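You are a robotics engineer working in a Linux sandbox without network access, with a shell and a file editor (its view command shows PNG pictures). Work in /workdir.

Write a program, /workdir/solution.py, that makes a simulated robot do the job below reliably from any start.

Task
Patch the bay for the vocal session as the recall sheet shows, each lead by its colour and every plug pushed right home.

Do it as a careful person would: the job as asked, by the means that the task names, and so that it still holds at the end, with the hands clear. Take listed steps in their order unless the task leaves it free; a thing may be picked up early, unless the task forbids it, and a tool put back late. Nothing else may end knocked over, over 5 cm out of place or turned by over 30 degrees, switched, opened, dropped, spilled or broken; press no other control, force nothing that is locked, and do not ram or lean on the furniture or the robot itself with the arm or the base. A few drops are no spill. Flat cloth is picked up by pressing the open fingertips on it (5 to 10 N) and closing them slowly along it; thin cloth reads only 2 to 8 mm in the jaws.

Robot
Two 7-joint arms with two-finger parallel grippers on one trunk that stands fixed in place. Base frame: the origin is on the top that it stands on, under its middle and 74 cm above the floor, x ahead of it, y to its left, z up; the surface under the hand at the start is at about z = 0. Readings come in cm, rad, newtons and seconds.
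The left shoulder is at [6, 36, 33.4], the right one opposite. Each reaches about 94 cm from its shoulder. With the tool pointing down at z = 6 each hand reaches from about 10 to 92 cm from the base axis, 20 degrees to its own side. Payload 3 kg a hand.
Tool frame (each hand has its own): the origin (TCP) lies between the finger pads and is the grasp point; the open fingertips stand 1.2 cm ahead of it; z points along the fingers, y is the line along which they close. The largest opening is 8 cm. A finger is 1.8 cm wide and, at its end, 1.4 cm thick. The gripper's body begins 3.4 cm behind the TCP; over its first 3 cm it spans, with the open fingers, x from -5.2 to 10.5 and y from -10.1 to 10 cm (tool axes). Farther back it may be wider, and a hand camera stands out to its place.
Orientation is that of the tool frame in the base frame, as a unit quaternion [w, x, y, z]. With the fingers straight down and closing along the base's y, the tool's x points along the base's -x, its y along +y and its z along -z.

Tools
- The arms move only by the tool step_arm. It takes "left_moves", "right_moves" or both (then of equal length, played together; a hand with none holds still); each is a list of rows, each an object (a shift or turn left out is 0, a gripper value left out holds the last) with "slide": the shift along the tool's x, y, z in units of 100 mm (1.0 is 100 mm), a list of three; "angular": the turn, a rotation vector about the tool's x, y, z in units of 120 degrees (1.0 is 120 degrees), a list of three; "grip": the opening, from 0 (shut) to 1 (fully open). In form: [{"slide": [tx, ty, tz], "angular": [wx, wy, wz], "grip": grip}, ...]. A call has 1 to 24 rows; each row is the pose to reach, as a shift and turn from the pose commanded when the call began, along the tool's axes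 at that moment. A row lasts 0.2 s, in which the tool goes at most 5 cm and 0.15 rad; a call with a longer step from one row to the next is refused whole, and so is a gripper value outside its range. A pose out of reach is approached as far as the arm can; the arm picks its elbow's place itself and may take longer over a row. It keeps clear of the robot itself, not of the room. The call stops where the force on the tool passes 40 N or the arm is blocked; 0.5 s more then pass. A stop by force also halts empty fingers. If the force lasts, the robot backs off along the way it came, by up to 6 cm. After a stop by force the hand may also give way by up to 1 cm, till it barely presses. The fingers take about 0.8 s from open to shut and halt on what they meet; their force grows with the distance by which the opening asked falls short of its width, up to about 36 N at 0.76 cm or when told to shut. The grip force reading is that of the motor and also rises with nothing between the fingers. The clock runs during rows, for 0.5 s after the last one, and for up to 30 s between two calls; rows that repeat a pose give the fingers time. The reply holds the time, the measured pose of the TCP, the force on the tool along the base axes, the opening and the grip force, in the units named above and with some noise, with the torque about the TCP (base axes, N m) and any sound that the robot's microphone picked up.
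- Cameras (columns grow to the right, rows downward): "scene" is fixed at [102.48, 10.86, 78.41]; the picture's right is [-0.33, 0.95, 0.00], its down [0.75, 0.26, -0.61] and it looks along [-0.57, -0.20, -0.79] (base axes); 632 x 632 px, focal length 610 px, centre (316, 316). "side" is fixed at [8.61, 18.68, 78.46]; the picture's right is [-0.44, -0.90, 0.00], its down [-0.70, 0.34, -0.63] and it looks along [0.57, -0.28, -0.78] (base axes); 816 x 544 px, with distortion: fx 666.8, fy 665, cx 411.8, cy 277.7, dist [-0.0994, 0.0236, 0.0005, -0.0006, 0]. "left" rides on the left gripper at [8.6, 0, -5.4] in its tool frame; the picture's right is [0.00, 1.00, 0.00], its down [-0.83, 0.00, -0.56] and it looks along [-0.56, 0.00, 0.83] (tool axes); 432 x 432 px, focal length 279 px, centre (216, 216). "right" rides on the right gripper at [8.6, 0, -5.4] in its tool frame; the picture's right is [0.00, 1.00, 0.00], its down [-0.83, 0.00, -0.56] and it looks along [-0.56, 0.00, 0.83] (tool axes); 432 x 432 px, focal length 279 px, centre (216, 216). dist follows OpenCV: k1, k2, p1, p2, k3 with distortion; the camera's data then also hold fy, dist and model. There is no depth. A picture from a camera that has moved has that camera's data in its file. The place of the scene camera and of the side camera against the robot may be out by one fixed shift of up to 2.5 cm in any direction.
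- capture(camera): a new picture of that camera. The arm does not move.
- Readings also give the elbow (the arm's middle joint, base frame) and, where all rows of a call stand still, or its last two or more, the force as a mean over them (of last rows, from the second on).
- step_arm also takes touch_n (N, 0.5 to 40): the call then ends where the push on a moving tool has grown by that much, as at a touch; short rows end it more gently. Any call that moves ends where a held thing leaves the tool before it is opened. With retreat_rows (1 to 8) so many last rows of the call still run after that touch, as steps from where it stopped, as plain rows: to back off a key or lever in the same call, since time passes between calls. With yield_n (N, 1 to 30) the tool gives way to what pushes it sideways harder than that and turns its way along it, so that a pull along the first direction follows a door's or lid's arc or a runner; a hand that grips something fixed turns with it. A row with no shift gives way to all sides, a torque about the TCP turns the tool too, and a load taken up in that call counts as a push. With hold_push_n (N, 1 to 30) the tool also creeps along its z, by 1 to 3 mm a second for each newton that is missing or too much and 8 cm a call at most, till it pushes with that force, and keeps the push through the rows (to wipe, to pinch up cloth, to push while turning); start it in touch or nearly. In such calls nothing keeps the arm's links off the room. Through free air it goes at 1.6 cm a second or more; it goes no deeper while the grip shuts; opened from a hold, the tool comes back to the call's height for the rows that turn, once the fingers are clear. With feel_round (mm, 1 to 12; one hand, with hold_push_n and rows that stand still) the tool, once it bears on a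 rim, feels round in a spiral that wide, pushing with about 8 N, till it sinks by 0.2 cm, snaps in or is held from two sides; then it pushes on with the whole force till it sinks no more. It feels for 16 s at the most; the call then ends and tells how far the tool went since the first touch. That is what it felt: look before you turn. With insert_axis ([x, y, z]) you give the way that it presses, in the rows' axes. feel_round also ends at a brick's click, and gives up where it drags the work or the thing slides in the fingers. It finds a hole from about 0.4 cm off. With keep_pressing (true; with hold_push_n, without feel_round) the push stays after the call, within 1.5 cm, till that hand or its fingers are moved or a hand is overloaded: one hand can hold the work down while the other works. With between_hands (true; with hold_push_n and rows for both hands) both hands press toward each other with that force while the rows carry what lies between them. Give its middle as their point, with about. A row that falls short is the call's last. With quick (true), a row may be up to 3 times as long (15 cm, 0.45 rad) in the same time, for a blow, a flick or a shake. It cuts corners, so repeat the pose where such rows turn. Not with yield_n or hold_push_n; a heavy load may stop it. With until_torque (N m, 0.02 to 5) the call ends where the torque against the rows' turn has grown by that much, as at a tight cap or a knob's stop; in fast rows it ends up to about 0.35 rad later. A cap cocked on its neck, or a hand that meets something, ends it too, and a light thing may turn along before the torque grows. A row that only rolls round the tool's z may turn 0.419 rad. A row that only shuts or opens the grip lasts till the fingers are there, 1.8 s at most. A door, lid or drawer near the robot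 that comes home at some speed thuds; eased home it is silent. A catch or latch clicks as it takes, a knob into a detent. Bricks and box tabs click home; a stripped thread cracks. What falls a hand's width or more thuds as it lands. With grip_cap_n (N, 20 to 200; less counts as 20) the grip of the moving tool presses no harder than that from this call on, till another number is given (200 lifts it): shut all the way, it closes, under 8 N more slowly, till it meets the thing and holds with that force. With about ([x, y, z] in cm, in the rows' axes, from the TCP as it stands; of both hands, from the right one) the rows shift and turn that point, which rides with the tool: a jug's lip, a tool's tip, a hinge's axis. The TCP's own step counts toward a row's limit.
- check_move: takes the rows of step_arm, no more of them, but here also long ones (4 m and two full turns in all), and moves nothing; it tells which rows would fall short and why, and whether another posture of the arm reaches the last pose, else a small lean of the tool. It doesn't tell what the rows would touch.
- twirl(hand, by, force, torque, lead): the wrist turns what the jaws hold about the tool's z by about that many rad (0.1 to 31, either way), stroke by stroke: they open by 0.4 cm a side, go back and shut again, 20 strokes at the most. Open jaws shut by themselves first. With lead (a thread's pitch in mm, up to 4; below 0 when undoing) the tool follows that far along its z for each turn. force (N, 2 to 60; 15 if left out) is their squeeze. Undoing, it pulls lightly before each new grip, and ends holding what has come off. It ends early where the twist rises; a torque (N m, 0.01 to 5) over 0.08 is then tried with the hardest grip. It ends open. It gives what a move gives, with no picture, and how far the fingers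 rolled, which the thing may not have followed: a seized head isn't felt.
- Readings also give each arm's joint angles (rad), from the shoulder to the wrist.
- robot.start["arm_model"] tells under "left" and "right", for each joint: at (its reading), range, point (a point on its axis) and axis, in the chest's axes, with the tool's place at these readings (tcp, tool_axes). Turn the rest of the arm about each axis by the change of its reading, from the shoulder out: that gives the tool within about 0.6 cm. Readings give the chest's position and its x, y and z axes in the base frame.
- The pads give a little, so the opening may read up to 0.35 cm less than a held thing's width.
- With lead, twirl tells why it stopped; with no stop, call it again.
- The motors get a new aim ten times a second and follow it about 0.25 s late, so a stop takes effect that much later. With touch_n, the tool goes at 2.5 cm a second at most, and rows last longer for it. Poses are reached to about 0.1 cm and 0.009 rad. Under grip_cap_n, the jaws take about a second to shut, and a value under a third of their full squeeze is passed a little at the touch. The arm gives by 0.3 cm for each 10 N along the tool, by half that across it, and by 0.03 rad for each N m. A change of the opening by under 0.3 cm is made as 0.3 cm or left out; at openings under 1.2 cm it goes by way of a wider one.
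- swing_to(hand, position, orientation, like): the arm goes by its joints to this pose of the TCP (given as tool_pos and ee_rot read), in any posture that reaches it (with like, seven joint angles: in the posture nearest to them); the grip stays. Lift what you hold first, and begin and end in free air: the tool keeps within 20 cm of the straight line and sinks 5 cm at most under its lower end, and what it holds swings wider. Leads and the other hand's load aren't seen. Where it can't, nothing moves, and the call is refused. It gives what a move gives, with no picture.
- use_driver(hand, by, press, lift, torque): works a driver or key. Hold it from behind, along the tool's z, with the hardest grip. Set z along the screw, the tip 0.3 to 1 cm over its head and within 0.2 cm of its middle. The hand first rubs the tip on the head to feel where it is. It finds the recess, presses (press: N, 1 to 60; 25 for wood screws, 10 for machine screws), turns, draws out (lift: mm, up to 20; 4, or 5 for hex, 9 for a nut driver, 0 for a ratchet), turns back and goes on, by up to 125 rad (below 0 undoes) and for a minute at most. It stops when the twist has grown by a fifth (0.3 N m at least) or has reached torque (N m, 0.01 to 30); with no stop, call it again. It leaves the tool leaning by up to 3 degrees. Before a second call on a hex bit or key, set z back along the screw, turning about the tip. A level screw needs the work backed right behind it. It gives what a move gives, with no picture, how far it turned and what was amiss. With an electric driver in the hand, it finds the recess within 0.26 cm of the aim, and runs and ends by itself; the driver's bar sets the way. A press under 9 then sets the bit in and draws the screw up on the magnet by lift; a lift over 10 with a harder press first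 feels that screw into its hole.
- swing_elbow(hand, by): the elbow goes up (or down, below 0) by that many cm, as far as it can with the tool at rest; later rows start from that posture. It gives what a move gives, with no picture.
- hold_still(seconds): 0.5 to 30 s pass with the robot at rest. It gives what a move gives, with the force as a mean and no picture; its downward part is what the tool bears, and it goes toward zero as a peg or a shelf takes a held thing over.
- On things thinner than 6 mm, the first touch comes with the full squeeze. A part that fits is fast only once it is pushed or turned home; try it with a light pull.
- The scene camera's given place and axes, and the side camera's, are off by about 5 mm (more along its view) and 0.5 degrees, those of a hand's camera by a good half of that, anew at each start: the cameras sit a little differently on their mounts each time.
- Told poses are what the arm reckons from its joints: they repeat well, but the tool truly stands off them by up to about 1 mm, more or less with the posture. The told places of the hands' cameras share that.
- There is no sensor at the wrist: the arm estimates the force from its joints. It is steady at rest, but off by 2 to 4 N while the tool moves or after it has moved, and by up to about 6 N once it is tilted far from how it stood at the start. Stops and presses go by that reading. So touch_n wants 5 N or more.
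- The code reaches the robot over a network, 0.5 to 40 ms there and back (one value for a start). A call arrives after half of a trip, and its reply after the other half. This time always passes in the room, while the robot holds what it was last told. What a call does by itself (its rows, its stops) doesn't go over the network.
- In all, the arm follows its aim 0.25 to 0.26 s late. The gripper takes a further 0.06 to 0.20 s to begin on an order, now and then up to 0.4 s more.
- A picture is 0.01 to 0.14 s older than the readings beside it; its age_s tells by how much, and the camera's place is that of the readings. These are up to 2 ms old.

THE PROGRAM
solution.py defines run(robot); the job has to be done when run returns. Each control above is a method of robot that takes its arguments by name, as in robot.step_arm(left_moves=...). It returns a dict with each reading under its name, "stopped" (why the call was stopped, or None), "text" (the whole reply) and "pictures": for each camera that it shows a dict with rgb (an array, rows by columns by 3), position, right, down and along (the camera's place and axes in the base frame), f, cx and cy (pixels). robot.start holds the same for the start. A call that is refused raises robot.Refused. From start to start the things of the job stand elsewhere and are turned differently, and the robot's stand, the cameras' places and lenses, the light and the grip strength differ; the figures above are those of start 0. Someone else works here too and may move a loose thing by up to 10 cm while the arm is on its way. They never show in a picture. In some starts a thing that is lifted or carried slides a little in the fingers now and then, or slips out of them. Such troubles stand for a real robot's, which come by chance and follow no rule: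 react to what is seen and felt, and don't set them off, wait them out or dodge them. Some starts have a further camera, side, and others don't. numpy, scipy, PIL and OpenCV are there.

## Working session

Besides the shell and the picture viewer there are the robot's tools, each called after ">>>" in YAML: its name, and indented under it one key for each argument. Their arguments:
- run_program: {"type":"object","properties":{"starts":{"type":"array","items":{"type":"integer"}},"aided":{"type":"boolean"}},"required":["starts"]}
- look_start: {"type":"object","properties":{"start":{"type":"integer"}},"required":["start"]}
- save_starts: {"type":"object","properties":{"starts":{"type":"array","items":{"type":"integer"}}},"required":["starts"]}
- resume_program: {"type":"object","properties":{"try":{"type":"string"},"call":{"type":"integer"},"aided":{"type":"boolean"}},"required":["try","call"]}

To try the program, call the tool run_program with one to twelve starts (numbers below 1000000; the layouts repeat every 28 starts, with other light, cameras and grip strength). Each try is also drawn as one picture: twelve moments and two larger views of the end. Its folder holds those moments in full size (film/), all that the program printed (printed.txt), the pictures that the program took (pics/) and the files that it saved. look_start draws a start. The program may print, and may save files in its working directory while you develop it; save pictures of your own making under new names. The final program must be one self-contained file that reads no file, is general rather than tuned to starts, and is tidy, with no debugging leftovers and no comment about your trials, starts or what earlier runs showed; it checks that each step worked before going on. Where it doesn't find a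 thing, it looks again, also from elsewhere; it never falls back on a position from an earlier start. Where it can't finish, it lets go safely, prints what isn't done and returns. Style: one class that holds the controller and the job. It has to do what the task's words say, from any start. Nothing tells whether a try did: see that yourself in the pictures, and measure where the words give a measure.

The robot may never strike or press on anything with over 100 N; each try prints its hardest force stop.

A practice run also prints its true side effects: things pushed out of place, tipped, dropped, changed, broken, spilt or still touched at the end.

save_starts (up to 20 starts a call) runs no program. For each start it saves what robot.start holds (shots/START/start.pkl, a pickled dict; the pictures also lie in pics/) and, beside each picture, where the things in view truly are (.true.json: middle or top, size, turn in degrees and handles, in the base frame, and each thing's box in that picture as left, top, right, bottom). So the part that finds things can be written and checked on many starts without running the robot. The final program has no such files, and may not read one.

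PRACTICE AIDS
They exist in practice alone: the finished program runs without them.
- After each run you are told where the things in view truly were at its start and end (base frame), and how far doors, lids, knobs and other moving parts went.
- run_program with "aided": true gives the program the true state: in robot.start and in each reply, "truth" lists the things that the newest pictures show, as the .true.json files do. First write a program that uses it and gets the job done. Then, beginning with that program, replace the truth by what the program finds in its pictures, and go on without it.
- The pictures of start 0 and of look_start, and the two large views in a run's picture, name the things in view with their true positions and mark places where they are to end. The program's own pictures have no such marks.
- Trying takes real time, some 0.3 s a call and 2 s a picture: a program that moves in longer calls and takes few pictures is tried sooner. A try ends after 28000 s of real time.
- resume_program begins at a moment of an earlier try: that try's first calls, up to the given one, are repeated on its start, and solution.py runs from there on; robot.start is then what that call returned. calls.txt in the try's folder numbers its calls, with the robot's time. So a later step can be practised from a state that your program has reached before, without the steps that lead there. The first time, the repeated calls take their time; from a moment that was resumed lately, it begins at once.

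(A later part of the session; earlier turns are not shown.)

```bash
cd /workdir/dev/src; cat 00_head.py 10_motion.py
```

```text
"""Patches a jack bay as its recall sheet shows.

Lengths are in cm. A pose is a 4x4 matrix. A plug is a 2x3 array: its shoulder (where
the metal shaft meets the barrel) and its axis (from the tip toward the cable).
A socket is (row, column); a heading is in degrees from the bay's front.
"""
import itertools
from collections import Counter
from types import SimpleNamespace

import cv2
import numpy as np
from numpy.linalg import inv, norm
from scipy.optimize import least_squares
from scipy.spatial.transform import Rotation

HANDS = ("left", "right")
X, Y, Z = np.eye(3)

# The leads: hue (degrees) and its tolerance for each colour, and the plug's profile.
HUES = {"red": (0, 12), "orange": (24, 11), "yellow": (49, 13), "green": (135, 35),
        "purple": (272, 28), "white": None}
SHAFT, BARREL, RELIEF = 3.0, 2.8, 1.0
TIP_R, SHAFT_R, BARREL_R = 0.18, 0.315, 0.69
NUT = 0.15  # height of a plug's shoulder over the bay when it is home
GIVE = 0.13  # how far a plug's tip seems to sink into the bay's top under a push
HOME = 0.3  # a plug that is seen to stand out of its socket by more is not home
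STEPS = 20  # the most steps spent on one lead
DOUBTFUL, LIKELY, SURE = 0.46, 0.57, 0.67  # how well a plug fits the pictures
OPEN = 2.0  # the fingers' opening round a plug
SNAG = 13  # a push or pull (N) that shows the moving hand has met something
FELL_SHORT = "the arm fell short"
STEEP, USUAL, FLAT = 28, 44, 62  # slants of the hand to an upright plug: the least, the usual and the most
MAKESHIFTS = list(itertools.product((0, 0.3), (0, -15, 15, -30, 30, -48, 48)))  # holds so far shy and so far askew

# Samples of half a plug's outline: place (along, sideways), normal (likewise), radius of an end face.
WHOLE_PLUG = np.array([(-SHAFT, 0, -1, 0, TIP_R)] * 2
                      + [(along, SHAFT_R, 0, 1, 0) for along in np.linspace(-2.4, -0.4, 6)]
                      + [(0, side, -1, 0, BARREL_R) for side in (0.1, 0.25, 0.4, 0.52)]
                      + [(along, BARREL_R, 0, 1, 0) for along in np.linspace(0.25, BARREL - 0.25, 8)]
                      + [(BARREL, side, 1, 0, BARREL_R) for side in (0.52, 0.58)]
                      + [(BARREL + along, 0.45 - 0.13 * along, 0, 1, 0) for along in (0.45, 0.65, 0.85)])
METAL = np.tile(WHOLE_PLUG[:, 0] < 0, 2)
PLUG_END = np.array([(-SHAFT, side, -1, 0, TIP_R) for side in (0.02, 0.06, 0.1)]
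                    + [(-SHAFT + along, TIP_R + 0.45 * along, -0.46, 0.89, 0) for along in (0.06, 0.12, 0.18, 0.24)]
                    + [(along, SHAFT_R, 0, 1, 0) for along in np.linspace(-2.6, -0.3, 5)]
                    + [(0, side, -1, 0, BARREL_R) for side in np.linspace(0.4, 0.6, 6)]
                    + [(along, BARREL_R, 0, 1, 0) for along in np.linspace(0.15, 1, 6)])

# Balls along a plug and its cable: place, radius and how much it matters not to touch them.
PLUG_BALLS = np.array([[-2.6, -1.7, -0.8, 0.5, 1.4, 2.3, 3.4, 4.5, 6, 8, 11, 14],
                       [SHAFT_R] * 3 + [BARREL_R] * 3 + [0.42] + [0.25] * 5,
                       [4, 4, 4, 8, 8, 8, 12, 4, 2, 1, 0.6, 0.3]])

# The bay: its frame lies amid the sockets' mouths, with y toward the lettered row.
REAR, FRONT = 0, 1
SOCKETS = np.array([[[(3.5 - column) * 3.1, (row - 0.5) * 4.2, 0] for column in range(8)]
                    for row in (REAR, FRONT)])
BAY_HEIGHT = 5.0
BAY_BOX = np.array([[-13.4, -5.5, -10], [13.4, 5.5, 0]])
CABLE_BOX = np.array([[-16, -8, -10], [17, 8, 17]])  # where the patched cables arch
WALL_BOX = np.array([[-150, -99, -10], [150, -37, 150]])

# The sheet: its frame lies mid lower edge, with x to the reader's right and y up the page.
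DOTS = np.array([[[(column - 3.5) * 4.457, height, 0] for column in range(8)]
                 for height in (21.25, 15.2)])
SHEET_SLOPE = 60
SHEET_BOX = np.array([[-22, 0, -15], [22, 31.5, 0.8]])

# What the arms keep out of: the mast between them and all beyond the work area.
ROOM_BOXES = np.array([[[-10, -5, 0], [9, 6, 120]], [[100, -99, 0], [150, 15, 35]]])
LINK_R = 7
PARK_PLACE = np.array([32, 44, 45])  # of the left hand; the right one parks opposite
PARK_BOX = np.array([[-25, 28, 36], [39, 60, 90]])

# The hand as boxes in the tool frame; the finger is the one on +y, shut.
FINGER_BOXES = np.array([[[-0.9, 0, -0.8], [0.9, 1.4, 1.2]], [[-1, 0.3, -1.7], [1, 2.0, -0.8]],
                         [[-1, 0.8, -3.4], [1, 2.6, -1.7]]])
BODY_BOXES = np.array([[[-2.2, -10.1, -7], [2.2, 10.1, -3.4]], [[-3, -10.1, -11], [3, 10.1, -7]],
                       [[-5.2, -1.8, -8.3], [-2, 1.8, -4.7]], [[7.4, -1.6, -6.3], [10.2, 1.6, -4.9]],
                       [[7.4, -1.6, -8.8], [11.3, 1.6, -6.3]], [[2, -1, -10], [8, 1, -7.5]],
                       [[-4.6, -4.6, -22], [4.6, 4.6, -11]]])


def unit(v):
    return v / (norm(v, axis=-1, keepdims=True) + 1e-12)


def pose(position=(0, 0, 0), axes=np.eye(3)):
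    result = np.eye(4)
    result[:3, :3], result[:3, 3] = axes, position
    return result


def turn(axis, degrees):
    return pose(axes=Rotation.from_rotvec(axis * np.radians(degrees)).as_matrix())


def frame(position, z, x):
    """The pose with this z axis, and its x axis as near to the given one as can be."""
    y = unit(np.cross(z, x))
    return pose(position, np.stack([np.cross(y, unit(z)), y, unit(z)], axis=1))


def transform(poses, points):
    """Points moved by one pose, or a list of points moved by each of many poses."""
    if poses.ndim == 2:
        return points @ poses[:3, :3].T + poses[:3, 3]
    return points @ poses[:, :3, :3].transpose(0, 2, 1) + poses[:, None, :3, 3]


def moved(by, plug):
    return np.array([transform(by, plug[0]), by[:3, :3] @ plug[1]])


def middle(plug):
    """The middle of a plug's barrel."""
    return plug[0] + BARREL / 2 * plug[1]


def other_side(plug, plugs, side):
    """To which side (1 or -1) a plug's cable loops back, for a hand that comes from this side."""
    other = max(plugs, key=lambda other: norm(other[0] - plug[0]))
    return np.sign([1, 8] @ (other - plug) @ np.cross(side, plug[1]))


def rotation_vector(poses):
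    return Rotation.from_matrix(poses[..., :3, :3]).as_rotvec()


def wrapped(degrees):
    return (degrees + 180) % 360 - 180


def lattice(*axes):
    return np.stack(np.meshgrid(*axes, indexing="ij"), axis=-1).reshape(-1, len(axes))


def ramp(value, low, high):
    return np.clip((value - low) / (high - low), 0, 1)


def box_gap(points, box):
    """Distance of points from a box; below zero inside it."""
    out = np.maximum(box[0] - points, points - box[1])
    return norm(np.maximum(out, 0), axis=-1) + np.minimum(out.max(axis=-1), 0)


def hand_boxes(opening):
    finger = FINGER_BOXES + opening / 2 * Y
    return np.concatenate([finger, np.sort(finger * [1, -1, 1], axis=1), BODY_BOXES])


def box_points(box, spacing):
    points = lattice(*(np.linspace(low, high, 3 + int((high - low) / spacing)) for low, high in box.T))
    return points[box_gap(points, box) > -0.01]


def camera_pose(picture):
    return frame(picture["position"], np.array(picture["along"]), np.array(picture["right"]))


def project(view, points):
    local = transform(inv(view.camera), points)
    return view.focal * local[..., :2] / np.maximum(local[..., 2:], 1e-3) + view.centre


def sample(image, pixels):
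    """The image's values at these pixels; zero outside it."""
    flat = np.clip(pixels.reshape(-1, 2), -9, 9999).astype(np.float32)
    padded = np.pad(flat, ((0, -len(flat) % 1024), (0, 0))).reshape(-1, 1024, 2)
    values = cv2.remap(image.astype(np.float32, copy=False), padded, None, cv2.INTER_LINEAR)
    return values.reshape(-1, *image.shape[2:])[:len(flat)].reshape(pixels.shape[:-1] + image.shape[2:])


def blur(image, sigma):
    return cv2.GaussianBlur(image.astype(np.float32), (0, 0), sigma)


def disc(radius):
    return cv2.getStructuringElement(cv2.MORPH_ELLIPSE, (2 * int(radius) + 1,) * 2)


def pixels_per_cm(view, point):
    return view.focal[0] / max(transform(inv(view.camera), point)[2], 8)


def against_ground(view, scale):
    """The log ratio of each pixel's colours to those of its surroundings."""
    ground = cv2.medianBlur(view.raw, 2 * int(3 * scale) + 1) + np.float32(10)
    return np.log((blur(view.raw, 0.7) + 10) / ground)


def colour_map(view, colour, scale):
    """How much each pixel looks like a lead of this colour (0 to 1), at scale pixels per cm."""
    hue, saturation, value = cv2.split(cv2.cvtColor(blur(view.rgb, 0.7), cv2.COLOR_RGB2HSV))
    if HUES[colour]:
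        centre, tolerance = HUES[colour]
        off = abs((hue - centre + 180) % 360 - 180) / tolerance
        return ramp(off, 1.15, 0.75) * ramp(saturation, 0.22, 0.48) * ramp(value, 0.05, 0.12)
    ratio = against_ground(view, scale)
    light = ratio.mean(axis=2) + 3 * np.clip(blur(ratio[..., 0] - ratio[..., 2], 1), 0, 0.05)
    peak = np.clip(cv2.dilate(light, disc(0.3 * scale)), 0.33, 0.8)
    burnt_out = ramp(view.raw.min(axis=2), 215, 240)
    return ramp(light / peak, 0.2, 0.6) * np.maximum(ramp(saturation, 0.32, 0.22), burnt_out)


def outline(plugs, eye, samples=WHOLE_PLUG):
    """Points on each plug's outline as seen from the eye, and their outward normals."""
    along, sideways, lengthwise, outward, rim = np.vstack([samples, samples * [1, -1, 1, -1, 1]]).T[..., None]
    shoulder, axis = plugs[:, None, 0], plugs[:, None, 1]
    spine = shoulder + along * axis
    sight = unit(spine - eye)
    slant = (sight * axis).sum(axis=-1, keepdims=True)
    across = unit(np.cross(axis, shoulder - eye))
    bulge = -np.sign(slant) * lengthwise * np.sqrt(np.maximum(rim ** 2 - sideways ** 2, 0))
    return (spine + sideways * across + bulge * np.cross(across, axis),
            lengthwise * unit(axis - slant * sight) + outward * across)


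def grip(slant):
    """The tool's pose in the frame of a plug (z to its tip) that the pads hold at this slant."""
    angle = np.radians(slant)
    offset = 1.2 * np.sin(angle) + 0.9 * abs(np.cos(angle)) - BARREL_R
    return pose([offset, 0, -np.interp(slant, [STEEP, 36, 45, 90], [2.8, 2.32, 2.28, 1.5])]) @ turn(Y, -slant)


def cheapest(options):
    return min(filter(None, options), key=lambda option: option.cost, default=None)


def straight_path(start, goals, pace):
    """Poses that lead straight through the goals, no more than this far apart."""
    path = []
    for first, last in zip([start, *goals], goals):
        change = inv(first) @ last
        spin = rotation_vector(change)
        steps = 1 + int(max(norm(change[:3, 3]) / pace, norm(spin) / min(pace / 12, 0.14)))
        path += [first @ pose(t * change[:3, 3], Rotation.from_rotvec(t * spin).as_matrix())
                 for t in np.arange(1, steps + 1) / steps]
    return path


def slant_of(held):
    return np.degrees(np.arctan2(-held[1, 0], -held[1, 2]))


def held_at(slant):
    """A plug in the tool frame, as the pads hold it at this slant."""
    return moved(inv(grip(slant)), [0 * Z, -Z])


class PatchJob:
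    """The controller of both arms and the job.

    A step that goes wrong raises RuntimeError; a move for which there is no way raises
    LookupError, with nothing moved.
    """

    def __init__(self, robot):
        self.robot = robot
        self.readings = dict(robot.start)
        self.random = np.random.default_rng(0)
        self.arms = {hand: self.arm_model(hand) for hand in HANDS}
        self.aim = {hand: self.tool(hand) for hand in HANDS}
        self.grey = {name: np.full(3, 128.0) for name in robot.start["pictures"]}
        self.correction = {name: np.eye(4) for name in robot.start["pictures"]}
        self.mount = {hand: inv(self.tool(hand)) @ camera_pose(robot.start["pictures"][hand]) for hand in HANDS}
        self.parked = set()
        self.bay = None
        self.bay_for = {}  # the bay's pose as each arm reckons it
        self.sheet = None
        self.patch = {}  # colour: (rear socket, front socket)
        self.proud = {}  # socket: how far its plug stands out of it; 0 once it has snapped home
        self.jammed = set()  # sockets whose plug has to come out again
        self.detours = Counter()  # how often a lead has been moved to be easier to take
        self.missed = []  # tool poses at which no plug was taken, since one last was
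        self.sounds = ""  # what has been heard in this step
        self.setbacks = dict.fromkeys(HUES, 0)  # steps in a row that went wrong
        self.loose = {colour: [] for colour in HUES}  # plugs last seen out of the sockets

    # ---------------------------------------------------------------- kinematics

    def arm_model(self, hand):
        model = self.robot.start["arm_model"][hand]
        chest = pose(self.readings["chest position"], np.transpose(self.readings["chest axes"]))
        low, high = np.transpose(model["range"])
        return SimpleNamespace(at=np.array(model["at"]), low=low, high=high,
                               points=transform(chest, np.array(model["point"])),
                               axes=unit(np.array(model["axis"]) @ chest[:3, :3].T),
                               tool=chest @ pose(model["tcp"], np.transpose(model["tool_axes"])))

    def forward(self, hand, angles):
        """Tool poses, joint places and joint axes for rows of joint angles."""
        arm = self.arms[hand]
        link = np.tile(np.eye(4), (len(angles), 1, 1))
        step = link.copy()
        places, axes = [], []
        for point, axis, change in zip(arm.points, arm.axes, (angles - arm.at).T):
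            places.append(link[:, :3, :3] @ point + link[:, :3, 3])
            axes.append(link[:, :3, :3] @ axis)
            step[:, :3, :3] = Rotation.from_rotvec(change[:, None] * axis).as_matrix()
            step[:, :3, 3] = point - step[:, :3, :3] @ point
            link = link @ step
        return link @ arm.tool, np.stack(places, axis=1), np.stack(axes, axis=1)

    def postures(self, hand, tools, seeds=None):
        """Joint angles for each tool pose and how awkward they are (inf: out of reach)."""
        arm = self.arms[hand]
        centre, half = (arm.low + arm.high) / 2, (arm.high - arm.low) / 2
        angles = np.zeros((len(tools), 7)) + (arm.at if seeds is None else seeds)
        for k in range(45):
            now, places, axes = self.forward(hand, angles)
            error = np.hstack([(tools - now)[:, :3, 3] / 30, rotation_vector(tools @ inv(now))])
            jacobian = np.concatenate([np.cross(axes, now[:, None, :3, 3] - places) / 30, axes], axis=2)
            used = (angles - centre) / half
            ease = -0.1 * (used + 6 * used ** 5) * (10 <= k < 37)
            wanted = error - np.einsum("nj,nji->ni", ease, jacobian)
            gram = jacobian.transpose(0, 2, 1) @ jacobian + 2e-3 * np.eye(6)
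            change = ease + (jacobian @ np.linalg.solve(gram, wanted[..., None]))[..., 0]
            angles += change / np.maximum(abs(change).max(axis=1, keepdims=True) / 0.5, 1)
            if seeds is None and k < 10:
                angles[:, :6] = np.clip(angles, arm.low, arm.high)[:, :6]
                angles[:, 6] = (angles[:, 6] - centre[6] + np.pi) % (2 * np.pi) + centre[6] - np.pi
            else:
                angles = np.clip(angles, arm.low, arm.high)
        margin = (half - abs(angles - centre)).min(axis=1)
        length = norm(arm.points[3] - arm.points[0]) + norm(arm.points[5] - arm.points[3])
        slack = length - norm(places[:, 5] - places[:, 0], axis=1)
        gap = self.arm_gap(hand, places)
        cost = 3 * (ramp(margin, 0.7, 0) ** 2 + ramp(slack, 7, 0) ** 2 + ramp(gap, 5, 0) ** 2)
        usable = (norm(error, axis=1) < 3e-3) & (margin > 0.13) & (slack > 1.2) & (gap > 0.5)
        return angles, np.where(usable, cost, np.inf)

    # ---------------------------------------------------------------- clearances

    def room_gap(self, points, bay_box=BAY_BOX):
        """Distance of points from the table, the bay, the sheet and the rest of the room."""
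        gaps = [points[..., 2]] + [box_gap(points, box) for box in ROOM_BOXES]
        for place, box in ((self.bay, bay_box), (self.bay, WALL_BOX), (self.sheet, SHEET_BOX)):
            if place is not None:
                gaps.append(box_gap(transform(inv(place), points), box))
        return np.min(gaps, axis=0)

    def hand_gap(self, tools, opening, bay_box=BAY_BOX):
        points = np.concatenate([box_points(box, 0.6 if box[1, 2] > 0 else 3) for box in hand_boxes(opening)])
        return self.room_gap(transform(tools, points), bay_box).min(axis=1)

    def elbow_gap(self, places):
        """Clearance of the elbow, which is wider than the links, from the room."""
        shoulder, elbow, wrist = places[:, [0, 3, 5]].transpose(1, 0, 2)
        across = 4 * unit(np.cross(elbow - shoulder, wrist - elbow))
        return self.room_gap(np.array([elbow - across, elbow + across])).min(axis=0) - LINK_R

    def arm_gap(self, hand, places):
        """Clearance of an arm's links from the room and from where the other arm parks."""
        ends = places[:, [2, 3, 5, 6]]
        links = np.concatenate([ends[:, :-1] + t * np.diff(ends, axis=1) for t in np.linspace(0, 1, 6)], axis=1)
        other = box_gap(links * [1, -1 if hand == "left" else 1, 1], PARK_BOX)
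        return np.minimum(np.minimum(self.room_gap(links), other).min(axis=1) - LINK_R, self.elbow_gap(places))

    def crowding(self, tools, opening, own):
        """How much the hand at each pose presses on plugs other than its own, and on their cables."""
        plugs = [self.seated_plug(socket) for socket in self.proud] + sum(self.loose.values(), [])
        along, radius, weight = PLUG_BALLS
        cost = np.zeros(len(tools))
        for plug in plugs:
            if norm(middle(plug) - middle(own)) > 1.2:
                balls = transform(inv(tools), plug[0] + along[:, None] * plug[1])
                gaps = np.min([box_gap(balls, box) for box in hand_boxes(opening)], axis=0) - radius
                cost += ramp(gaps, 0.5, -0.5) ** 2 @ weight
        return cost

    # ---------------------------------------------------------------- motion

    def call(self, control, **arguments):
        """Uses a control of the robot and tells why it stopped early, if it did."""
        try:
            reply = getattr(self.robot, control)(**arguments)
        except self.robot.Refused as refusal:
            raise LookupError(f"{control} was refused: {refusal}") from None
        self.readings.update(reply)
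        self.sounds += str(reply.get("heard") or "")
        return reply["stopped"]

    def tool(self, hand):
        w, x, y, z = self.readings[hand + "_ee_rot"]
        return pose(self.readings[hand + "_tool_pos"], Rotation.from_quat([x, y, z, w]).as_matrix())

    def joints(self, hand):
        return np.array(self.readings[hand + "_joint angles"])

    def opening(self, hand):
        return self.readings[hand + "_gripper_width"]

    def elbow_room(self, hand):
        return self.elbow_gap(self.forward(hand, self.joints(hand)[None])[1])[0]

    def step(self, hand, tools, opening=None, **options):
        """Takes the tool through these poses in one call and tells why it stopped early, if it did."""
        rows = [{"slide": (change[:3, 3] / 10).tolist(),
                 "angular": (np.degrees(rotation_vector(change)) / 120).tolist(),
                 **({} if opening is None else {"grip": min(opening / 8, 1)})}
                for change in inv(self.aim[hand]) @ tools]
        stopped = self.call("step_arm", **{hand + "_moves": rows}, **options)
        error = inv(tools[-1]) @ self.tool(hand)
        short = max(norm(error[:3, 3]), 8 * norm(rotation_vector(error)))
        give = 0 if stopped or "hold_push_n" in options else 0.3 + 0.04 * norm(self.readings[hand + "_contact_force"])
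        self.aim[hand] = tools[-1] if short < give else self.tool(hand)
        return FELL_SHORT if ("blocked" in stopped if stopped else short > 2) else stopped

    def move(self, hand, *goals, pace=3.5, **options):
        """Moves the tool straight through the goals and tells why it stopped early, if it did.

        The arm picks its elbow's place itself, so the calls get shorter as the elbow's room does.
        """
        self.parked.discard(hand)
        while goals:
            path, room = straight_path(self.aim[hand], goals, pace), self.elbow_room(hand)
            rows = int(np.clip(room / pace, 1, 24))
            stopped, goals = self.step(hand, path[:rows], **options), path[rows:]
            if stopped:
                return stopped
            if self.elbow_room(hand) < min(2, room - 0.3):
                self.call("swing_elbow", hand=hand, by=15)
            if goals and self.elbow_room(hand) < min(0, room - 0.1):
                return FELL_SHORT
        return None

    def move_freely(self, hand, *goals, **options):
        stopped = self.move(hand, *goals, **options)
        if stopped:
            raise RuntimeError(stopped)

    def snags(self, hand, *goals, force=SNAG, **options):
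        """Moves gently and tells whether the hand or its lead caught on something."""
        return self.move(hand, *goals, touch_n=force, **{"pace": 1.5, **options}) not in (None, FELL_SHORT)

    def shifted(self, hand, by):
        return pose(by) @ self.aim[hand]

    def wrist_relief(self, hand):
        """A roll of the tool that takes the last joint away from the end of its range."""
        angle, arm = self.joints(hand)[6], self.arms[hand]
        roll = np.clip(angle, arm.low[6] + 1, arm.high[6] - 1) - angle
        return turn(arm.axes[6] @ arm.tool[:3, :3], np.degrees(roll))

    def set_fingers(self, hand, opening):
        self.step(hand, [self.aim[hand]], opening)

    def way_gaps(self, hand, start, end):
        """Clearances along the way from one posture to another, the cables' arches included."""
        tools, places, _ = self.forward(hand, np.linspace(start, end, 16))
        hand_gap = self.hand_gap(tools, 8, CABLE_BOX if self.proud else BAY_BOX)
        return np.minimum(np.minimum(hand_gap, self.arm_gap(hand, places) + 2), 4)

    def route(self, hand, goal):
        """The postures to swing through so as to reach the goal posture through free air."""
        def free(first, last):
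            gaps = self.way_gaps(hand, first, last)
            return (gaps > np.linspace(gaps[0], gaps[-1], len(gaps)) - 1).all()

        start = self.joints(hand)
        if free(start, goal):
            return [goal]
        seeds = start + np.clip(self.random.uniform(-0.3, 1.3, (160, 1)), 0, 1) * (goal - start)
        shifts = self.random.uniform([-15, -5, 0], [10, 20, 30], (len(seeds), 3))
        tools = np.array([pose(by) for by in shifts]) @ self.forward(hand, seeds)[0]
        vias, costs = self.postures(hand, tools, seeds)
        costs += abs(vias - start).sum(axis=1) + abs(vias - goal).sum(axis=1)
        costs[self.hand_gap(tools, 8, CABLE_BOX) < 3] = np.inf
        firsts, lasts = [], []
        for via in vias[np.argsort(costs)[:np.isfinite(costs).sum()]]:
            reached, leads_on = free(start, via), free(via, goal)
            if reached and leads_on:
                return [via, goal]
            firsts += [via] * int(reached)
            lasts += [via] * int(leads_on)
        for first, last in itertools.product(firsts[:20], lasts[:20]):
            if free(first, last):
                return [first, last, goal]
        raise LookupError("no free way for the arm")

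    def swing(self, hand, postures, splits=2):
        """Goes by the joints from posture to posture; a leg that is refused is split in two."""
        for angles in postures:
            tool = self.forward(hand, angles[None])[0][0]
            x, y, z, w = Rotation.from_matrix(tool[:3, :3]).as_quat().tolist()
            try:
                stopped = self.call("swing_to", hand=hand, position=tool[:3, 3].tolist(),
                                    orientation=[w, x, y, z], like=angles.tolist())
            except LookupError:
                if not splits:
                    raise
                self.swing(hand, [(self.joints(hand) + angles) / 2, angles], splits - 1)
                continue
            self.parked.discard(hand)
            self.aim[hand] = self.tool(hand) if stopped else frame(tool[:3, 3], tool[:3, 2], tool[:3, 0])
            if stopped:
                raise RuntimeError(stopped)

    def park(self, hand):
        """Takes the hand out of the way, high in front of its own shoulder."""
        if hand not in self.parked:
            tool = frame(PARK_PLACE * [1, 1 if hand == "left" else -1, 1], -Z, -X)
            self.swing(hand, self.route(hand, self.postures(hand, tool[None])[0][0]))
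            self.parked.add(hand)

    def travel(self, hand, goal):
        """Takes an empty hand to a posture, with the other hand out of the way."""
        self.park(HANDS[hand == "left"])
        self.swing(hand, self.route(hand, goal))

    def glide(self, hand, goal):
        """Takes a loaded hand to a posture, with the tool's place close to a straight line."""
        seeds = np.linspace(self.joints(hand), goal, 7)
        tools = self.forward(hand, seeds)[0]
        line = np.linspace(tools[0, :3, 3], tools[-1, :3, 3], len(tools))
        bulge = norm(tools[:, :3, 3] - line, axis=1).max()
        tools[:, :3, 3] = line
        angles, cost = self.postures(hand, tools, seeds)
        stops = [2, 4] if bulge > 6 else [3] if bulge > 2 else []
        self.swing(hand, [angles[stop] for stop in stops if np.isfinite(cost[stop])] + [goal])
```

>>> run_program:
  starts: [212,214,215,216,218,220,221,223,228,237,219,222]
  aided: true

```text
start 212: the program ran to its end; ended at 1284 s after 627 calls; force stops 0; side effects: none; picture: runs/033_start212/film.png
truly, at the start (base frame, cm): green jack lead middle [57.6, 2.7, 0.4]; green jack plug middle [58.3, -7.2, 0.7], turned 172.0 degrees; green jack plug middle [54.3, -6.7, 0.7], turned 172.0 degrees; red jack lead middle [33.4, -11.4, 0.4]; red jack plug middle [30.0, -20.7, 0.7], turned 148.0 degrees; red jack plug middle [26.5, -18.7, 0.7], turned 149.0 degrees; yellow jack lead middle [79.5, -9.2, 0.4]; yellow jack plug middle [81.2, -19.0, 0.7], turned 178.0 degrees; yellow jack plug middle [77.2, -18.9, 0.7], turned 178.0 degrees; purple jack lead middle [38.7, -2.7, 0.4]; purple jack plug middle [36.9, -12.5, 0.7], turned 158.0 degrees; purple jack plug middle [33.1, -11.0, 0.7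], turned 158.0 degrees; orange jack lead middle [48.7, 3.7, 0.4]; orange jack plug middle [49.2, -6.2, 0.7], turned 172.0 degrees; orange jack plug middle [45.3, -5.7, 0.7], turned 172.0 degrees; white jack lead middle [64.1, 5.8, 0.4]
truly, at the end (base frame, cm): green jack lead middle [57.7, -23.3, 13.5]; green jack plug middle [62.9, -23.1, 5.4], turned -125.0 degrees; green jack plug middle [53.6, -18.9, 5.4], turned 3.0 degrees; red jack lead middle [60.5, -20.7, 15.1]; red jack plug middle [62.9, -18.9, 5.4], turned -73.0 degrees; red jack plug middle [59.8, -23.1, 5.4], turned -112.0 degrees; yellow jack lead middle [56.0, -21.0, 15.2]; yellow jack plug middle [56.7, -18.9, 5.4], turned -74.0 degrees; yellow jack plug middle [56.7, -23.1, 5.4], turned -77.0 degrees; purple jack lead middle [57.1, -24.0, 14.0]; purple jack plug middle [53.5, -23.1, 5.4], turned 32.0 degrees; purple jack plug middle [59.7, -18.9, 5.4], turned 3.0 degrees; orange jack lead middle [46.4, -25.4, 9.8]; orange jack plug middle [44.2, -18.9, 5.4], turned -1.0 degrees; orange jack plug middle [50.4, -23.1, 5.4], turned 37.0 degrees; white jack lead middle [45.4, -22.8, 14.6]
Done: the bay is patched as the recall sheet shows.

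start 214: the program ran to its end; ended at 1133 s after 563 calls; force stops 1, the hardest at 40 N; side effects: none; picture: runs/033_start214/film.png
truly, at the start (base frame, cm): green jack lead middle [60.1, 2.7, 0.4]; green jack plug middle [57.9, -7.0, 0.7], turned 156.0 degrees; green jack plug middle [54.3, -5.4, 0.7], turned 156.0 degrees; red jack lead middle [37.8, -0.5, 0.4]; red jack plug middle [41.1, -9.9, 0.7], turned -173.0 degrees; red jack plug middle [37.1, -10.4, 0.7], turned -173.0 degrees; yellow jack lead middle [79.8, -8.3, 0.4]; yellow jack plug middle [81.8, -18.1, 0.7], turned -180.0 degrees; yellow jack plug middle [77.8, -18.1, 0.7], turned -180.0 degrees; purple jack lead middle [23.2, -4.2, 0.4]; purple jack plug middle [30.5, -11.0, 0.7], turned -144.0 degrees; purple jack plug middle [27.3, -13.3, 0.7], turned -144.0 degrees; orange jack lead middle [45.6, 1.2, 0.4]; orange jack plug middle [48.8, -8.3, 0.7], turned -173.0 degrees; orange jack plug middle [44.8, -8.8, 0.7], turned -173.0 degrees; white jack lead middle [66.4, 4.8, 0.4]
truly, at the end (base frame, cm): green jack lead middle [57.6, -23.0, 13.9]; green jack plug middle [62.9, -23.1, 5.4], turned -113.0 degrees; green jack plug middle [53.6, -18.9, 5.4], turned 2.0 degrees; red jack lead middle [61.1, -20.6, 15.1]; red jack plug middle [62.9, -18.9, 5.4], turned -90.0 degrees; red jack plug middle [59.8, -23.1, 5.4], turned -89.0 degrees; yellow jack lead middle [55.6, -20.9, 15.1]; yellow jack plug middle [56.7, -18.9, 5.4], turned -64.0 degrees; yellow jack plug middle [56.7, -23.1, 5.4], turned -75.0 degrees; purple jack lead middle [57.7, -23.6, 14.1]; purple jack plug middle [53.5, -23.1, 5.4], turned 26.0 degrees; purple jack plug middle [59.8,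 -18.9, 5.4], turned -13.0 degrees; orange jack lead middle [46.3, -25.5, 9.9]; orange jack plug middle [44.2, -18.9, 5.4], turned 3.0 degrees; orange jack plug middle [50.5, -23.1, 5.4], turned 28.0 degrees; white jack lead middle [45.5, -22.6, 14.6]
Setback: no plug is in the fingers
Done: the bay is patched as the recall sheet shows.

start 215: the program ran to its end; ended at 1082 s after 543 calls; force stops 0; side effects: none; picture: runs/033_start215/film.png
truly, at the start (base frame, cm): green jack lead middle [57.3, 3.3, 0.4]; green jack plug middle [59.3, -6.5, 0.7], turned -180.0 degrees; green jack plug middle [55.3, -6.5, 0.7], turned -180.0 degrees; red jack lead middle [38.0, 3.6, 0.4]; red jack plug middle [39.7, -6.3, 0.7], turned 178.0 degrees; red jack plug middle [35.7, -6.2, 0.7], turned 178.0 degrees; yellow jack lead middle [77.1, -4.5, 0.4]; yellow jack plug middle [76.4, -14.5, 0.7], turned 165.0 degrees; yellow jack plug middle [72.6, -13.4, 0.7], turned 165.0 degrees; purple jack lead middle [27.5, 8.2, 0.3]; purple jack plug middle [31.2, -1.0, 0.7], turned -169.0 degrees; purple jack plug middle [27.3, -1.8, 0.7], turned -169.0 degrees; orange jack lead middle [49.2, 5.3, 0.4]; orange jack plug middle [49.5, -4.7, 0.7], turned 170.0 degrees; orange jack plug middle [45.6, -4.0, 0.7], turned 170.0 degrees; white jack lead middle [67.7, 5.9, 0.4]
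truly, at the end (base frame, cm): green jack lead middle [57.7, -23.3, 13.5]; green jack plug middle [62.8, -23.1, 5.4], turned -127.0 degrees; green jack plug middle [53.6, -18.9, 5.4], turned 0.0 degrees; red jack lead middle [61.0, -20.7, 15.1]; red jack plug middle [62.9, -18.9, 5.4], turned -88.0 degrees; red jack plug middle [59.8, -23.1, 5.4], turned -92.0 degrees; yellow jack lead middle [56.0, -20.9, 15.2]; yellow jack plug middle [56.7, -18.9, 5.4], turned -80.0 degrees; yellow jack plug middle [56.7, -23.1, 5.4], turned -76.0 degrees; purple jack lead middle [57.4, -24.1, 13.9]; purple jack plug middle [53.5, -23.1, 5.4], turned 24.0 degrees; purple jack plug middle [59.8, -18.9, 5.4], turned 0.0 degrees; orange jack lead middle [46.1, -25.4, 10.1]; orange jack plug middle [44.3, -18.9, 5.4], turned -6.0 degrees; orange jack plug middle [50.4, -23.1, 5.4], turned 25.0 degrees; white jack lead middle [45.3, -23.3, 14.4]
Done: the bay is patched as the recall sheet shows.

start 216: the program ran to its end; ended at 1122 s after 562 calls; force stops 0; side effects: none; picture: runs/033_start216/film.png
truly, at the start (base frame, cm): green jack lead middle [55.1, 4.4, 0.4]; green jack plug middle [59.4, -4.6, 0.7], turned -165.0 degrees; green jack plug middle [55.5, -5.6, 0.7], turned -167.0 degrees; red jack lead middle [40.2, -0.3, 0.4]; red jack plug middle [40.3, -10.3, 0.7], turned 169.0 degrees; red jack plug middle [36.4, -9.5, 0.7], turned 169.0 degrees; yellow jack lead middle [76.2, 0.8, 0.4]; yellow jack plug middle [76.9, -9.1, 0.7], turned 172.0 degrees; yellow jack plug middle [72.9, -8.6, 0.7], turned 172.0 degrees; purple jack lead middle [24.2, -0.4, 0.4]; purple jack plug middle [29.4, -9.0, 0.7], turned -160.0 degrees; purple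 jack plug middle [25.6, -10.3, 0.7], turned -160.0 degrees; orange jack lead middle [49.9, 5.1, 0.6]; orange jack plug middle [47.4, -4.4, 0.7], turned 155.0 degrees; orange jack plug middle [45.0, -3.5, 0.7], turned 161.0 degrees; white jack lead middle [64.4, 0.5, 0.4]
truly, at the end (base frame, cm): green jack lead middle [57.8, -23.1, 13.6]; green jack plug middle [62.9, -23.1, 5.4], turned -125.0 degrees; green jack plug middle [53.6, -18.9, 5.4], turned 0.0 degrees; red jack lead middle [60.8, -20.5, 15.1]; red jack plug middle [62.9, -18.9, 5.4], turned -91.0 degrees; red jack plug middle [59.8, -23.1, 5.4], turned -91.0 degrees; yellow jack lead middle [56.0, -21.1, 15.2]; yellow jack plug middle [56.7, -18.9, 5.4], turned -65.0 degrees; yellow jack plug middle [56.7, -23.1, 5.4], turned -72.0 degrees; purple jack lead middle [57.3, -23.8, 14.1]; purple jack plug middle [53.5, -23.1, 5.4], turned 35.0 degrees; purple jack plug middle [59.8, -18.9, 5.4], turned -11.0 degrees; orange jack lead middle [46.0, -25.4, 10.2]; orange jack plug middle [44.3, -18.9, 5.4], turned -9.0 degrees; orange jack plug middle [50.5, -23.1, 5.4], turned 25.0 degrees; white jack lead middle [45.4, -23.2, 14.4]
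Done: the bay is patched as the recall sheet shows.

start 218: the program ran to its end; ended at 1189 s after 584 calls; force stops 0; side effects: none; picture: runs/033_start218/film.png
truly, at the start (base frame, cm): green jack lead middle [56.0, 0.5, 0.4]; green jack plug middle [57.7, -9.3, 0.7], turned 178.0 degrees; green jack plug middle [53.7, -9.2, 0.7], turned 178.0 degrees; red jack lead middle [33.9, -10.7, 0.4]; red jack plug middle [32.6, -20.6, 0.7], turned 161.0 degrees; red jack plug middle [28.8, -19.3, 0.7], turned 161.0 degrees; yellow jack lead middle [77.4, 3.6, 0.4]; yellow jack plug middle [79.9, -6.1, 0.7], turned -177.0 degrees; yellow jack plug middle [75.9, -6.3, 0.7], turned -177.0 degrees; purple jack lead middle [34.6, 1.8, 0.4]; purple jack plug middle [31.5, -7.7, 0.7], turned 150.0 degrees; purple jack plug middle [28.0, -5.8, 0.7], turned 150.0 degrees; orange jack lead middle [46.2, 1.4, 0.4]; orange jack plug middle [49.7, -8.0, 0.7], turned -171.0 degrees; orange jack plug middle [45.8, -8.6, 0.7], turned -171.0 degrees; white jack lead middle [68.1, 6.2, 0.4]
truly, at the end (base frame, cm): green jack lead middle [57.7, -23.4, 13.3]; green jack plug middle [62.9, -23.1, 5.4], turned -126.0 degrees; green jack plug middle [53.6, -18.9, 5.4], turned -2.0 degrees; red jack lead middle [60.9, -20.7, 15.1]; red jack plug middle [62.9, -18.9, 5.4], turned -86.0 degrees; red jack plug middle [59.8, -23.1, 5.4], turned -94.0 degrees; yellow jack lead middle [56.1, -20.9, 15.2]; yellow jack plug middle [56.7, -18.9, 5.4], turned -76.0 degrees; yellow jack plug middle [56.7, -23.1, 5.4], turned -80.0 degrees; purple jack lead middle [57.2, -24.2, 13.8]; purple jack plug middle [53.5, -23.1, 5.4], turned 26.0 degrees; purple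 jack plug middle [59.7, -18.9, 5.4], turned -1.0 degrees; orange jack lead middle [45.9, -25.3, 10.3]; orange jack plug middle [44.2, -18.9, 5.4], turned -9.0 degrees; orange jack plug middle [50.5, -23.1, 5.4], turned 23.0 degrees; white jack lead middle [45.5, -23.4, 14.3]
Done: the bay is patched as the recall sheet shows.

start 220: the program ran to its end; ended at 1162 s after 566 calls; force stops 0; side effects: none; picture: runs/033_start220/film.png
truly, at the start (base frame, cm): green jack lead middle [55.4, 2.5, 0.4]; green jack plug middle [57.9, -7.1, 0.7], turned -177.0 degrees; green jack plug middle [53.9, -7.4, 0.7], turned -177.0 degrees; red jack lead middle [30.2, -8.9, 0.4]; red jack plug middle [30.5, -18.8, 0.7], turned 170.0 degrees; red jack plug middle [26.5, -18.2, 0.7], turned 170.0 degrees; yellow jack lead middle [78.6, 3.2, 0.4]; yellow jack plug middle [77.1, -6.7, 0.7], turned 160.0 degrees; yellow jack plug middle [73.4, -5.3, 0.7], turned 160.0 degrees; purple jack lead middle [24.3, 6.3, 0.3]; purple jack plug middle [29.8, -2.0, 0.8], turned -158.0 degrees; purple jack plug middle [26.2, -3.6, 0.7], turned -157.0 degrees; orange jack lead middle [49.0, 1.3, 0.4]; orange jack plug middle [49.8, -8.6, 0.7], turned 173.0 degrees; orange jack plug middle [45.8, -8.2, 0.7], turned 173.0 degrees; white jack lead middle [67.5, 4.8, 0.4]
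truly, at the end (base frame, cm): green jack lead middle [58.2, -21.7, 14.8]; green jack plug middle [53.6, -18.9, 5.4], turned -1.0 degrees; green jack plug middle [62.8, -23.1, 5.4], turned -16.0 degrees; red jack lead middle [59.1, -19.8, 14.3]; red jack plug middle [62.8, -18.9, 5.4], turned -84.0 degrees; red jack plug middle [59.8, -23.1, 5.4], turned -86.0 degrees; yellow jack lead middle [55.0, -21.7, 14.9]; yellow jack plug middle [56.6, -18.9, 5.4], turned -85.0 degrees; yellow jack plug middle [56.7, -23.1, 5.4], turned -88.0 degrees; purple jack lead middle [57.3, -24.6, 13.4]; purple jack plug middle [53.5, -23.1, 5.4], turned 33.0 degrees; purple jack plug middle [59.7, -18.9, 5.4], turned 3.0 degrees; orange jack lead middle [46.5, -25.5, 9.7]; orange jack plug middle [44.3, -18.9, 5.4], turned 4.0 degrees; orange jack plug middle [50.5, -23.1, 5.4], turned 32.0 degrees; white jack lead middle [45.3, -23.3, 14.4]
Done: the bay is patched as the recall sheet shows.

start 221: the program ran to its end; ended at 1088 s after 551 calls; force stops 0; side effects: none; picture: runs/033_start221/film.png
truly, at the start (base frame, cm): green jack lead middle [56.4, 2.5, 0.4]; green jack plug middle [57.9, -7.3, 0.7], turned 177.0 degrees; green jack plug middle [53.9, -7.1, 0.7], turned 177.0 degrees; red jack lead middle [38.3, 5.3, 0.6]; red jack plug middle [41.2, -4.3, 0.7], turned -175.0 degrees; red jack plug middle [36.5, -4.5, 0.7], turned -180.0 degrees; yellow jack lead middle [76.9, 6.6, 0.4]; yellow jack plug middle [77.3, -3.4, 0.7], turned 171.0 degrees; yellow jack plug middle [73.3, -2.8, 0.7], turned 171.0 degrees; purple jack lead middle [32.1, -0.8, 0.4]; purple jack plug middle [29.6, -10.4, 0.7], turned 153.0 degrees; purple jack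 plug middle [26.0, -8.8, 0.7], turned 154.0 degrees; orange jack lead middle [47.9, 4.7, 0.4]; orange jack plug middle [49.1, -5.3, 0.7], turned 175.0 degrees; orange jack plug middle [45.1, -4.9, 0.7], turned 175.0 degrees; white jack lead middle [69.7, -5.8, 0.4]
truly, at the end (base frame, cm): green jack lead middle [57.8, -23.3, 13.6]; green jack plug middle [62.9, -23.1, 5.4], turned -126.0 degrees; green jack plug middle [53.6, -18.9, 5.4], turned 4.0 degrees; red jack lead middle [61.0, -20.6, 15.1]; red jack plug middle [62.9, -18.9, 5.4], turned -76.0 degrees; red jack plug middle [59.8, -23.1, 5.4], turned -83.0 degrees; yellow jack lead middle [55.9, -20.9, 15.2]; yellow jack plug middle [56.7, -18.9, 5.4], turned -71.0 degrees; yellow jack plug middle [56.7, -23.1, 5.4], turned -76.0 degrees; purple jack lead middle [57.5, -23.9, 13.9]; purple jack plug middle [53.5, -23.1, 5.4], turned 25.0 degrees; purple jack plug middle [59.8, -18.9, 5.4], turned 0.0 degrees; orange jack lead middle [46.1, -25.4, 9.7]; orange jack plug middle [44.2, -18.9, 5.4], turned -2.0 degrees; orange jack plug middle [50.5, -23.1, 5.4], turned 30.0 degrees; white jack lead middle [45.4, -22.8, 14.6]
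Done: the bay is patched as the recall sheet shows.

start 223: the program ran to its end; ended at 1115 s after 534 calls; force stops 0; side effects: none; picture: runs/033_start223/film.png
truly, at the start (base frame, cm): green jack lead middle [54.7, 5.7, 0.4]; green jack plug middle [56.5, -4.1, 0.7], turned 180.0 degrees; green jack plug middle [52.5, -4.0, 0.7], turned 180.0 degrees; red jack lead middle [40.2, 2.4, 0.6]; red jack plug middle [41.2, -7.4, 0.7], turned 175.0 degrees; red jack plug middle [38.1, -7.3, 0.7], turned 178.0 degrees; yellow jack lead middle [75.7, -10.3, 0.4]; yellow jack plug middle [80.1, -19.3, 0.7], turned -165.0 degrees; yellow jack plug middle [76.2, -20.3, 0.7], turned -165.0 degrees; purple jack lead middle [34.7, -3.4, 0.4]; purple jack plug middle [30.0, -12.1, 0.7], turned 140.0 degrees; purple jack plug middle [26.8, -9.7, 0.7], turned 140.0 degrees; orange jack lead middle [47.2, 1.0, 0.4]; orange jack plug middle [49.1, -8.8, 0.7], turned 180.0 degrees; orange jack plug middle [45.1, -8.8, 0.7], turned 180.0 degrees; white jack lead middle [65.8, -1.2, 0.4]
truly, at the end (base frame, cm): green jack lead middle [57.5, -23.8, 12.8]; green jack plug middle [62.9, -23.1, 5.4], turned -35.0 degrees; green jack plug middle [53.6, -18.9, 5.4], turned 6.0 degrees; red jack lead middle [59.1, -20.0, 14.5]; red jack plug middle [62.8, -18.9, 5.4], turned -65.0 degrees; red jack plug middle [59.8, -23.1, 5.4], turned -79.0 degrees; yellow jack lead middle [55.7, -21.0, 15.1]; yellow jack plug middle [56.6, -18.9, 5.4], turned -67.0 degrees; yellow jack plug middle [56.7, -23.1, 5.4], turned -85.0 degrees; purple jack lead middle [57.4, -24.8, 13.0]; purple jack plug middle [53.5, -23.1, 5.4], turned 24.0 degrees; purple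 jack plug middle [59.7, -18.9, 5.4], turned 6.0 degrees; orange jack lead middle [46.4, -25.5, 9.8]; orange jack plug middle [44.3, -18.9, 5.4], turned 0.0 degrees; orange jack plug middle [50.5, -23.1, 5.4], turned 31.0 degrees; white jack lead middle [45.3, -23.3, 14.3]
Done: the bay is patched as the recall sheet shows.

start 228: the program ran to its end; ended at 1193 s after 603 calls; force stops 0; side effects: none; picture: runs/033_start228/film.png
truly, at the start (base frame, cm): green jack lead middle [61.8, -5.1, 0.4]; green jack plug middle [61.0, -15.1, 0.7], turned 164.0 degrees; green jack plug middle [57.2, -14.0, 0.7], turned 164.0 degrees; red jack lead middle [45.5, 1.1, 1.0]; red jack plug middle [38.2, -5.1, 0.7], turned -44.0 degrees; red jack plug middle [36.5, -1.9, 0.8], turned -77.0 degrees; yellow jack lead middle [69.6, -2.5, 0.4]; yellow jack plug middle [76.5, -9.7, 0.7], turned -147.0 degrees; yellow jack plug middle [73.1, -11.8, 0.7], turned -147.0 degrees; purple jack lead middle [25.8, -8.2, 0.4]; purple jack plug middle [29.9, -17.3, 0.7], turned -167.0 degrees; purple jack plug middle [26.0, -18.2, 0.7], turned -167.0 degrees; orange jack lead middle [47.1, -0.2, 0.4]; orange jack plug middle [53.9, -7.6, 0.7], turned -150.0 degrees; orange jack plug middle [50.1, -9.8, 0.7], turned -151.0 degrees; white jack lead middle [78.9, -15.9, 0.4]
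truly, at the end (base frame, cm): green jack lead middle [57.8, -28.2, 13.6]; green jack plug middle [62.9, -28.1, 5.4], turned -126.0 degrees; green jack plug middle [53.6, -23.9, 5.4], turned -2.0 degrees; red jack lead middle [61.2, -25.6, 15.1]; red jack plug middle [59.8, -28.1, 5.4], turned 94.0 degrees; red jack plug middle [62.9, -23.9, 5.4], turned 90.0 degrees; yellow jack lead middle [55.9, -26.0, 15.2]; yellow jack plug middle [56.7, -23.9, 5.4], turned -67.0 degrees; yellow jack plug middle [56.7, -28.1, 5.4], turned -77.0 degrees; purple jack lead middle [57.7, -29.2, 13.8]; purple jack plug middle [53.5, -28.1, 5.4], turned 38.0 degrees; purple jack plug middle [59.8, -23.9, 5.4], turned -8.0 degrees; orange jack lead middle [46.1, -30.4, 10.1]; orange jack plug middle [44.2, -23.9, 5.4], turned -1.0 degrees; orange jack plug middle [50.4, -28.1, 5.4], turned 25.0 degrees; white jack lead middle [45.4, -27.7, 14.6]
Done: the bay is patched as the recall sheet shows.

start 237: the program ran to its end; ended at 1206 s after 601 calls; force stops 0; side effects: none; picture: runs/033_start237/film.png
truly, at the start (base frame, cm): green jack lead middle [63.4, 2.3, 0.6]; green jack plug middle [59.5, -6.5, 0.7], turned 146.0 degrees; green jack plug middle [58.0, -5.8, 0.7], turned 156.0 degrees; red jack lead middle [36.1, 3.8, 0.4]; red jack plug middle [39.8, -5.3, 0.7], turned -169.0 degrees; red jack plug middle [36.9, -6.0, 0.7], turned -164.0 degrees; yellow jack lead middle [83.0, 1.7, 0.4]; yellow jack plug middle [78.9, -7.4, 0.7], turned 144.0 degrees; yellow jack plug middle [75.6, -5.0, 0.7], turned 144.0 degrees; purple jack lead middle [32.5, -6.3, 0.4]; purple jack plug middle [34.2, -16.2, 0.7], turned 179.0 degrees; purple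 jack plug middle [30.2, -16.0, 0.7], turned 178.0 degrees; orange jack lead middle [44.7, 0.1, 0.4]; orange jack plug middle [48.2, -9.3, 0.7], turned -171.0 degrees; orange jack plug middle [44.3, -9.9, 0.7], turned -171.0 degrees; white jack lead middle [67.6, 0.4, 0.5]
truly, at the end (base frame, cm): green jack lead middle [57.6, -23.0, 13.5]; green jack plug middle [62.9, -23.1, 5.4], turned 76.0 degrees; green jack plug middle [53.5, -18.9, 5.4], turned 81.0 degrees; red jack lead middle [58.4, -19.5, 13.8]; red jack plug middle [62.8, -18.9, 5.4], turned -84.0 degrees; red jack plug middle [59.8, -23.1, 5.4], turned -92.0 degrees; yellow jack lead middle [54.1, -21.9, 14.5]; yellow jack plug middle [56.6, -18.9, 5.4], turned -65.0 degrees; yellow jack plug middle [56.7, -23.1, 5.4], turned -85.0 degrees; purple jack lead middle [57.6, -25.2, 12.3]; purple jack plug middle [53.5, -23.1, 5.4], turned 23.0 degrees; purple jack plug middle [59.7, -18.9, 5.4], turned 0.0 degrees; orange jack lead middle [46.3, -25.4, 9.9]; orange jack plug middle [44.2, -18.9, 5.4], turned -2.0 degrees; orange jack plug middle [50.5, -23.1, 5.4], turned 28.0 degrees; white jack lead middle [45.7, -23.4, 14.2]
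Done: the bay is patched as the recall sheet shows.

start 219: the program ran to its end; ended at 1136 s after 577 calls; force stops 0; side effects: none; picture: runs/033_start219/film.png
truly, at the start (base frame, cm): green jack lead middle [54.7, 4.7, 0.4]; green jack plug middle [59.0, -4.3, 0.7], turned -166.0 degrees; green jack plug middle [55.2, -5.3, 0.7], turned -166.0 degrees; red jack lead middle [39.3, 7.0, 0.4]; red jack plug middle [41.9, -2.6, 0.7], turned -176.0 degrees; red jack plug middle [37.9, -2.9, 0.7], turned -176.0 degrees; yellow jack lead middle [68.7, -8.2, 1.3]; yellow jack plug middle [74.2, -16.2, 0.7], turned -155.0 degrees; yellow jack plug middle [70.6, -17.9, 0.7], turned -155.0 degrees; purple jack lead middle [29.2, -6.9, 0.4]; purple jack plug middle [30.4, -16.8, 0.7], turned 176.0 degrees; purple jack plug middle [26.4, -16.5, 0.7], turned 176.0 degrees; orange jack lead middle [45.4, 1.5, 0.4]; orange jack plug middle [49.9, -7.4, 0.7], turned -165.0 degrees; orange jack plug middle [46.0, -8.4, 0.7], turned -165.0 degrees; white jack lead middle [70.0, 3.2, 0.4]
truly, at the end (base frame, cm): green jack lead middle [57.8, -23.4, 13.3]; green jack plug middle [62.9, -23.1, 5.4], turned -123.0 degrees; green jack plug middle [53.6, -18.9, 5.4], turned 8.0 degrees; red jack lead middle [61.1, -20.7, 15.1]; red jack plug middle [62.9, -18.9, 5.4], turned -82.0 degrees; red jack plug middle [59.8, -23.1, 5.4], turned -86.0 degrees; yellow jack lead middle [55.6, -20.4, 10.6]; yellow jack plug middle [56.7, -18.9, 5.4], turned -25.0 degrees; yellow jack plug middle [56.6, -23.1, 5.4], turned -69.0 degrees; purple jack lead middle [57.7, -24.3, 13.6]; purple jack plug middle [53.5, -23.1, 5.4], turned 31.0 degrees; purple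 jack plug middle [59.7, -18.9, 5.4], turned 4.0 degrees; orange jack lead middle [46.3, -25.4, 9.8]; orange jack plug middle [44.3, -18.9, 5.4], turned 2.0 degrees; orange jack plug middle [50.5, -23.1, 5.4], turned 30.0 degrees; white jack lead middle [45.3, -23.2, 14.4]
Done: the bay is patched as the recall sheet shows.

start 222: the program ran to its end; ended at 1232 s after 578 calls; force stops 1, the hardest at 40 N; side effects: none; picture: runs/033_start222/film.png
truly, at the start (base frame, cm): green jack lead middle [54.9, -0.6, 0.4]; green jack plug middle [56.9, -10.4, 0.7], turned 180.0 degrees; green jack plug middle [52.9, -10.4, 0.7], turned -180.0 degrees; red jack lead middle [35.6, 1.7, 0.4]; red jack plug middle [40.9, -6.8, 0.7], turned -160.0 degrees; red jack plug middle [37.1, -8.1, 0.7], turned -160.0 degrees; yellow jack lead middle [74.0, 0.0, 0.4]; yellow jack plug middle [78.1, -9.1, 0.7], turned -167.0 degrees; yellow jack plug middle [74.2, -10.0, 0.7], turned -167.0 degrees; purple jack lead middle [33.3, -7.1, 0.4]; purple jack plug middle [33.3, -17.2, 0.7], turned 150.0 degrees; purple jack plug middle [29.8, -15.2, 0.7], turned 150.0 degrees; orange jack lead middle [48.0, 3.3, 0.4]; orange jack plug middle [49.3, -6.6, 0.7], turned 176.0 degrees; orange jack plug middle [45.3, -6.3, 0.7], turned 176.0 degrees; white jack lead middle [65.6, 6.6, 0.4]
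truly, at the end (base frame, cm): green jack lead middle [57.8, -21.7, 14.3]; green jack plug middle [62.8, -23.1, 5.4], turned -31.0 degrees; green jack plug middle [53.6, -18.9, 5.4], turned 0.0 degrees; red jack lead middle [58.5, -19.8, 14.1]; red jack plug middle [62.8, -18.9, 5.4], turned -66.0 degrees; red jack plug middle [59.8, -23.1, 5.4], turned -74.0 degrees; yellow jack lead middle [55.9, -22.4, 11.6]; yellow jack plug middle [56.7, -18.9, 5.4], turned -60.0 degrees; yellow jack plug middle [56.7, -23.1, 5.4], turned -83.0 degrees; purple jack lead middle [56.8, -23.9, 9.2]; purple jack plug middle [53.5, -23.1, 5.4], turned 69.0 degrees; purple jack plug middle [59.7, -18.9, 5.4], turned 5.0 degrees; orange jack lead middle [46.1, -25.4, 10.0]; orange jack plug middle [44.2, -18.9, 5.4], turned 0.0 degrees; orange jack plug middle [50.5, -23.1, 5.4], turned 25.0 degrees; white jack lead middle [45.4, -23.1, 14.4]
Done: the bay is patched as the recall sheet shows.
```

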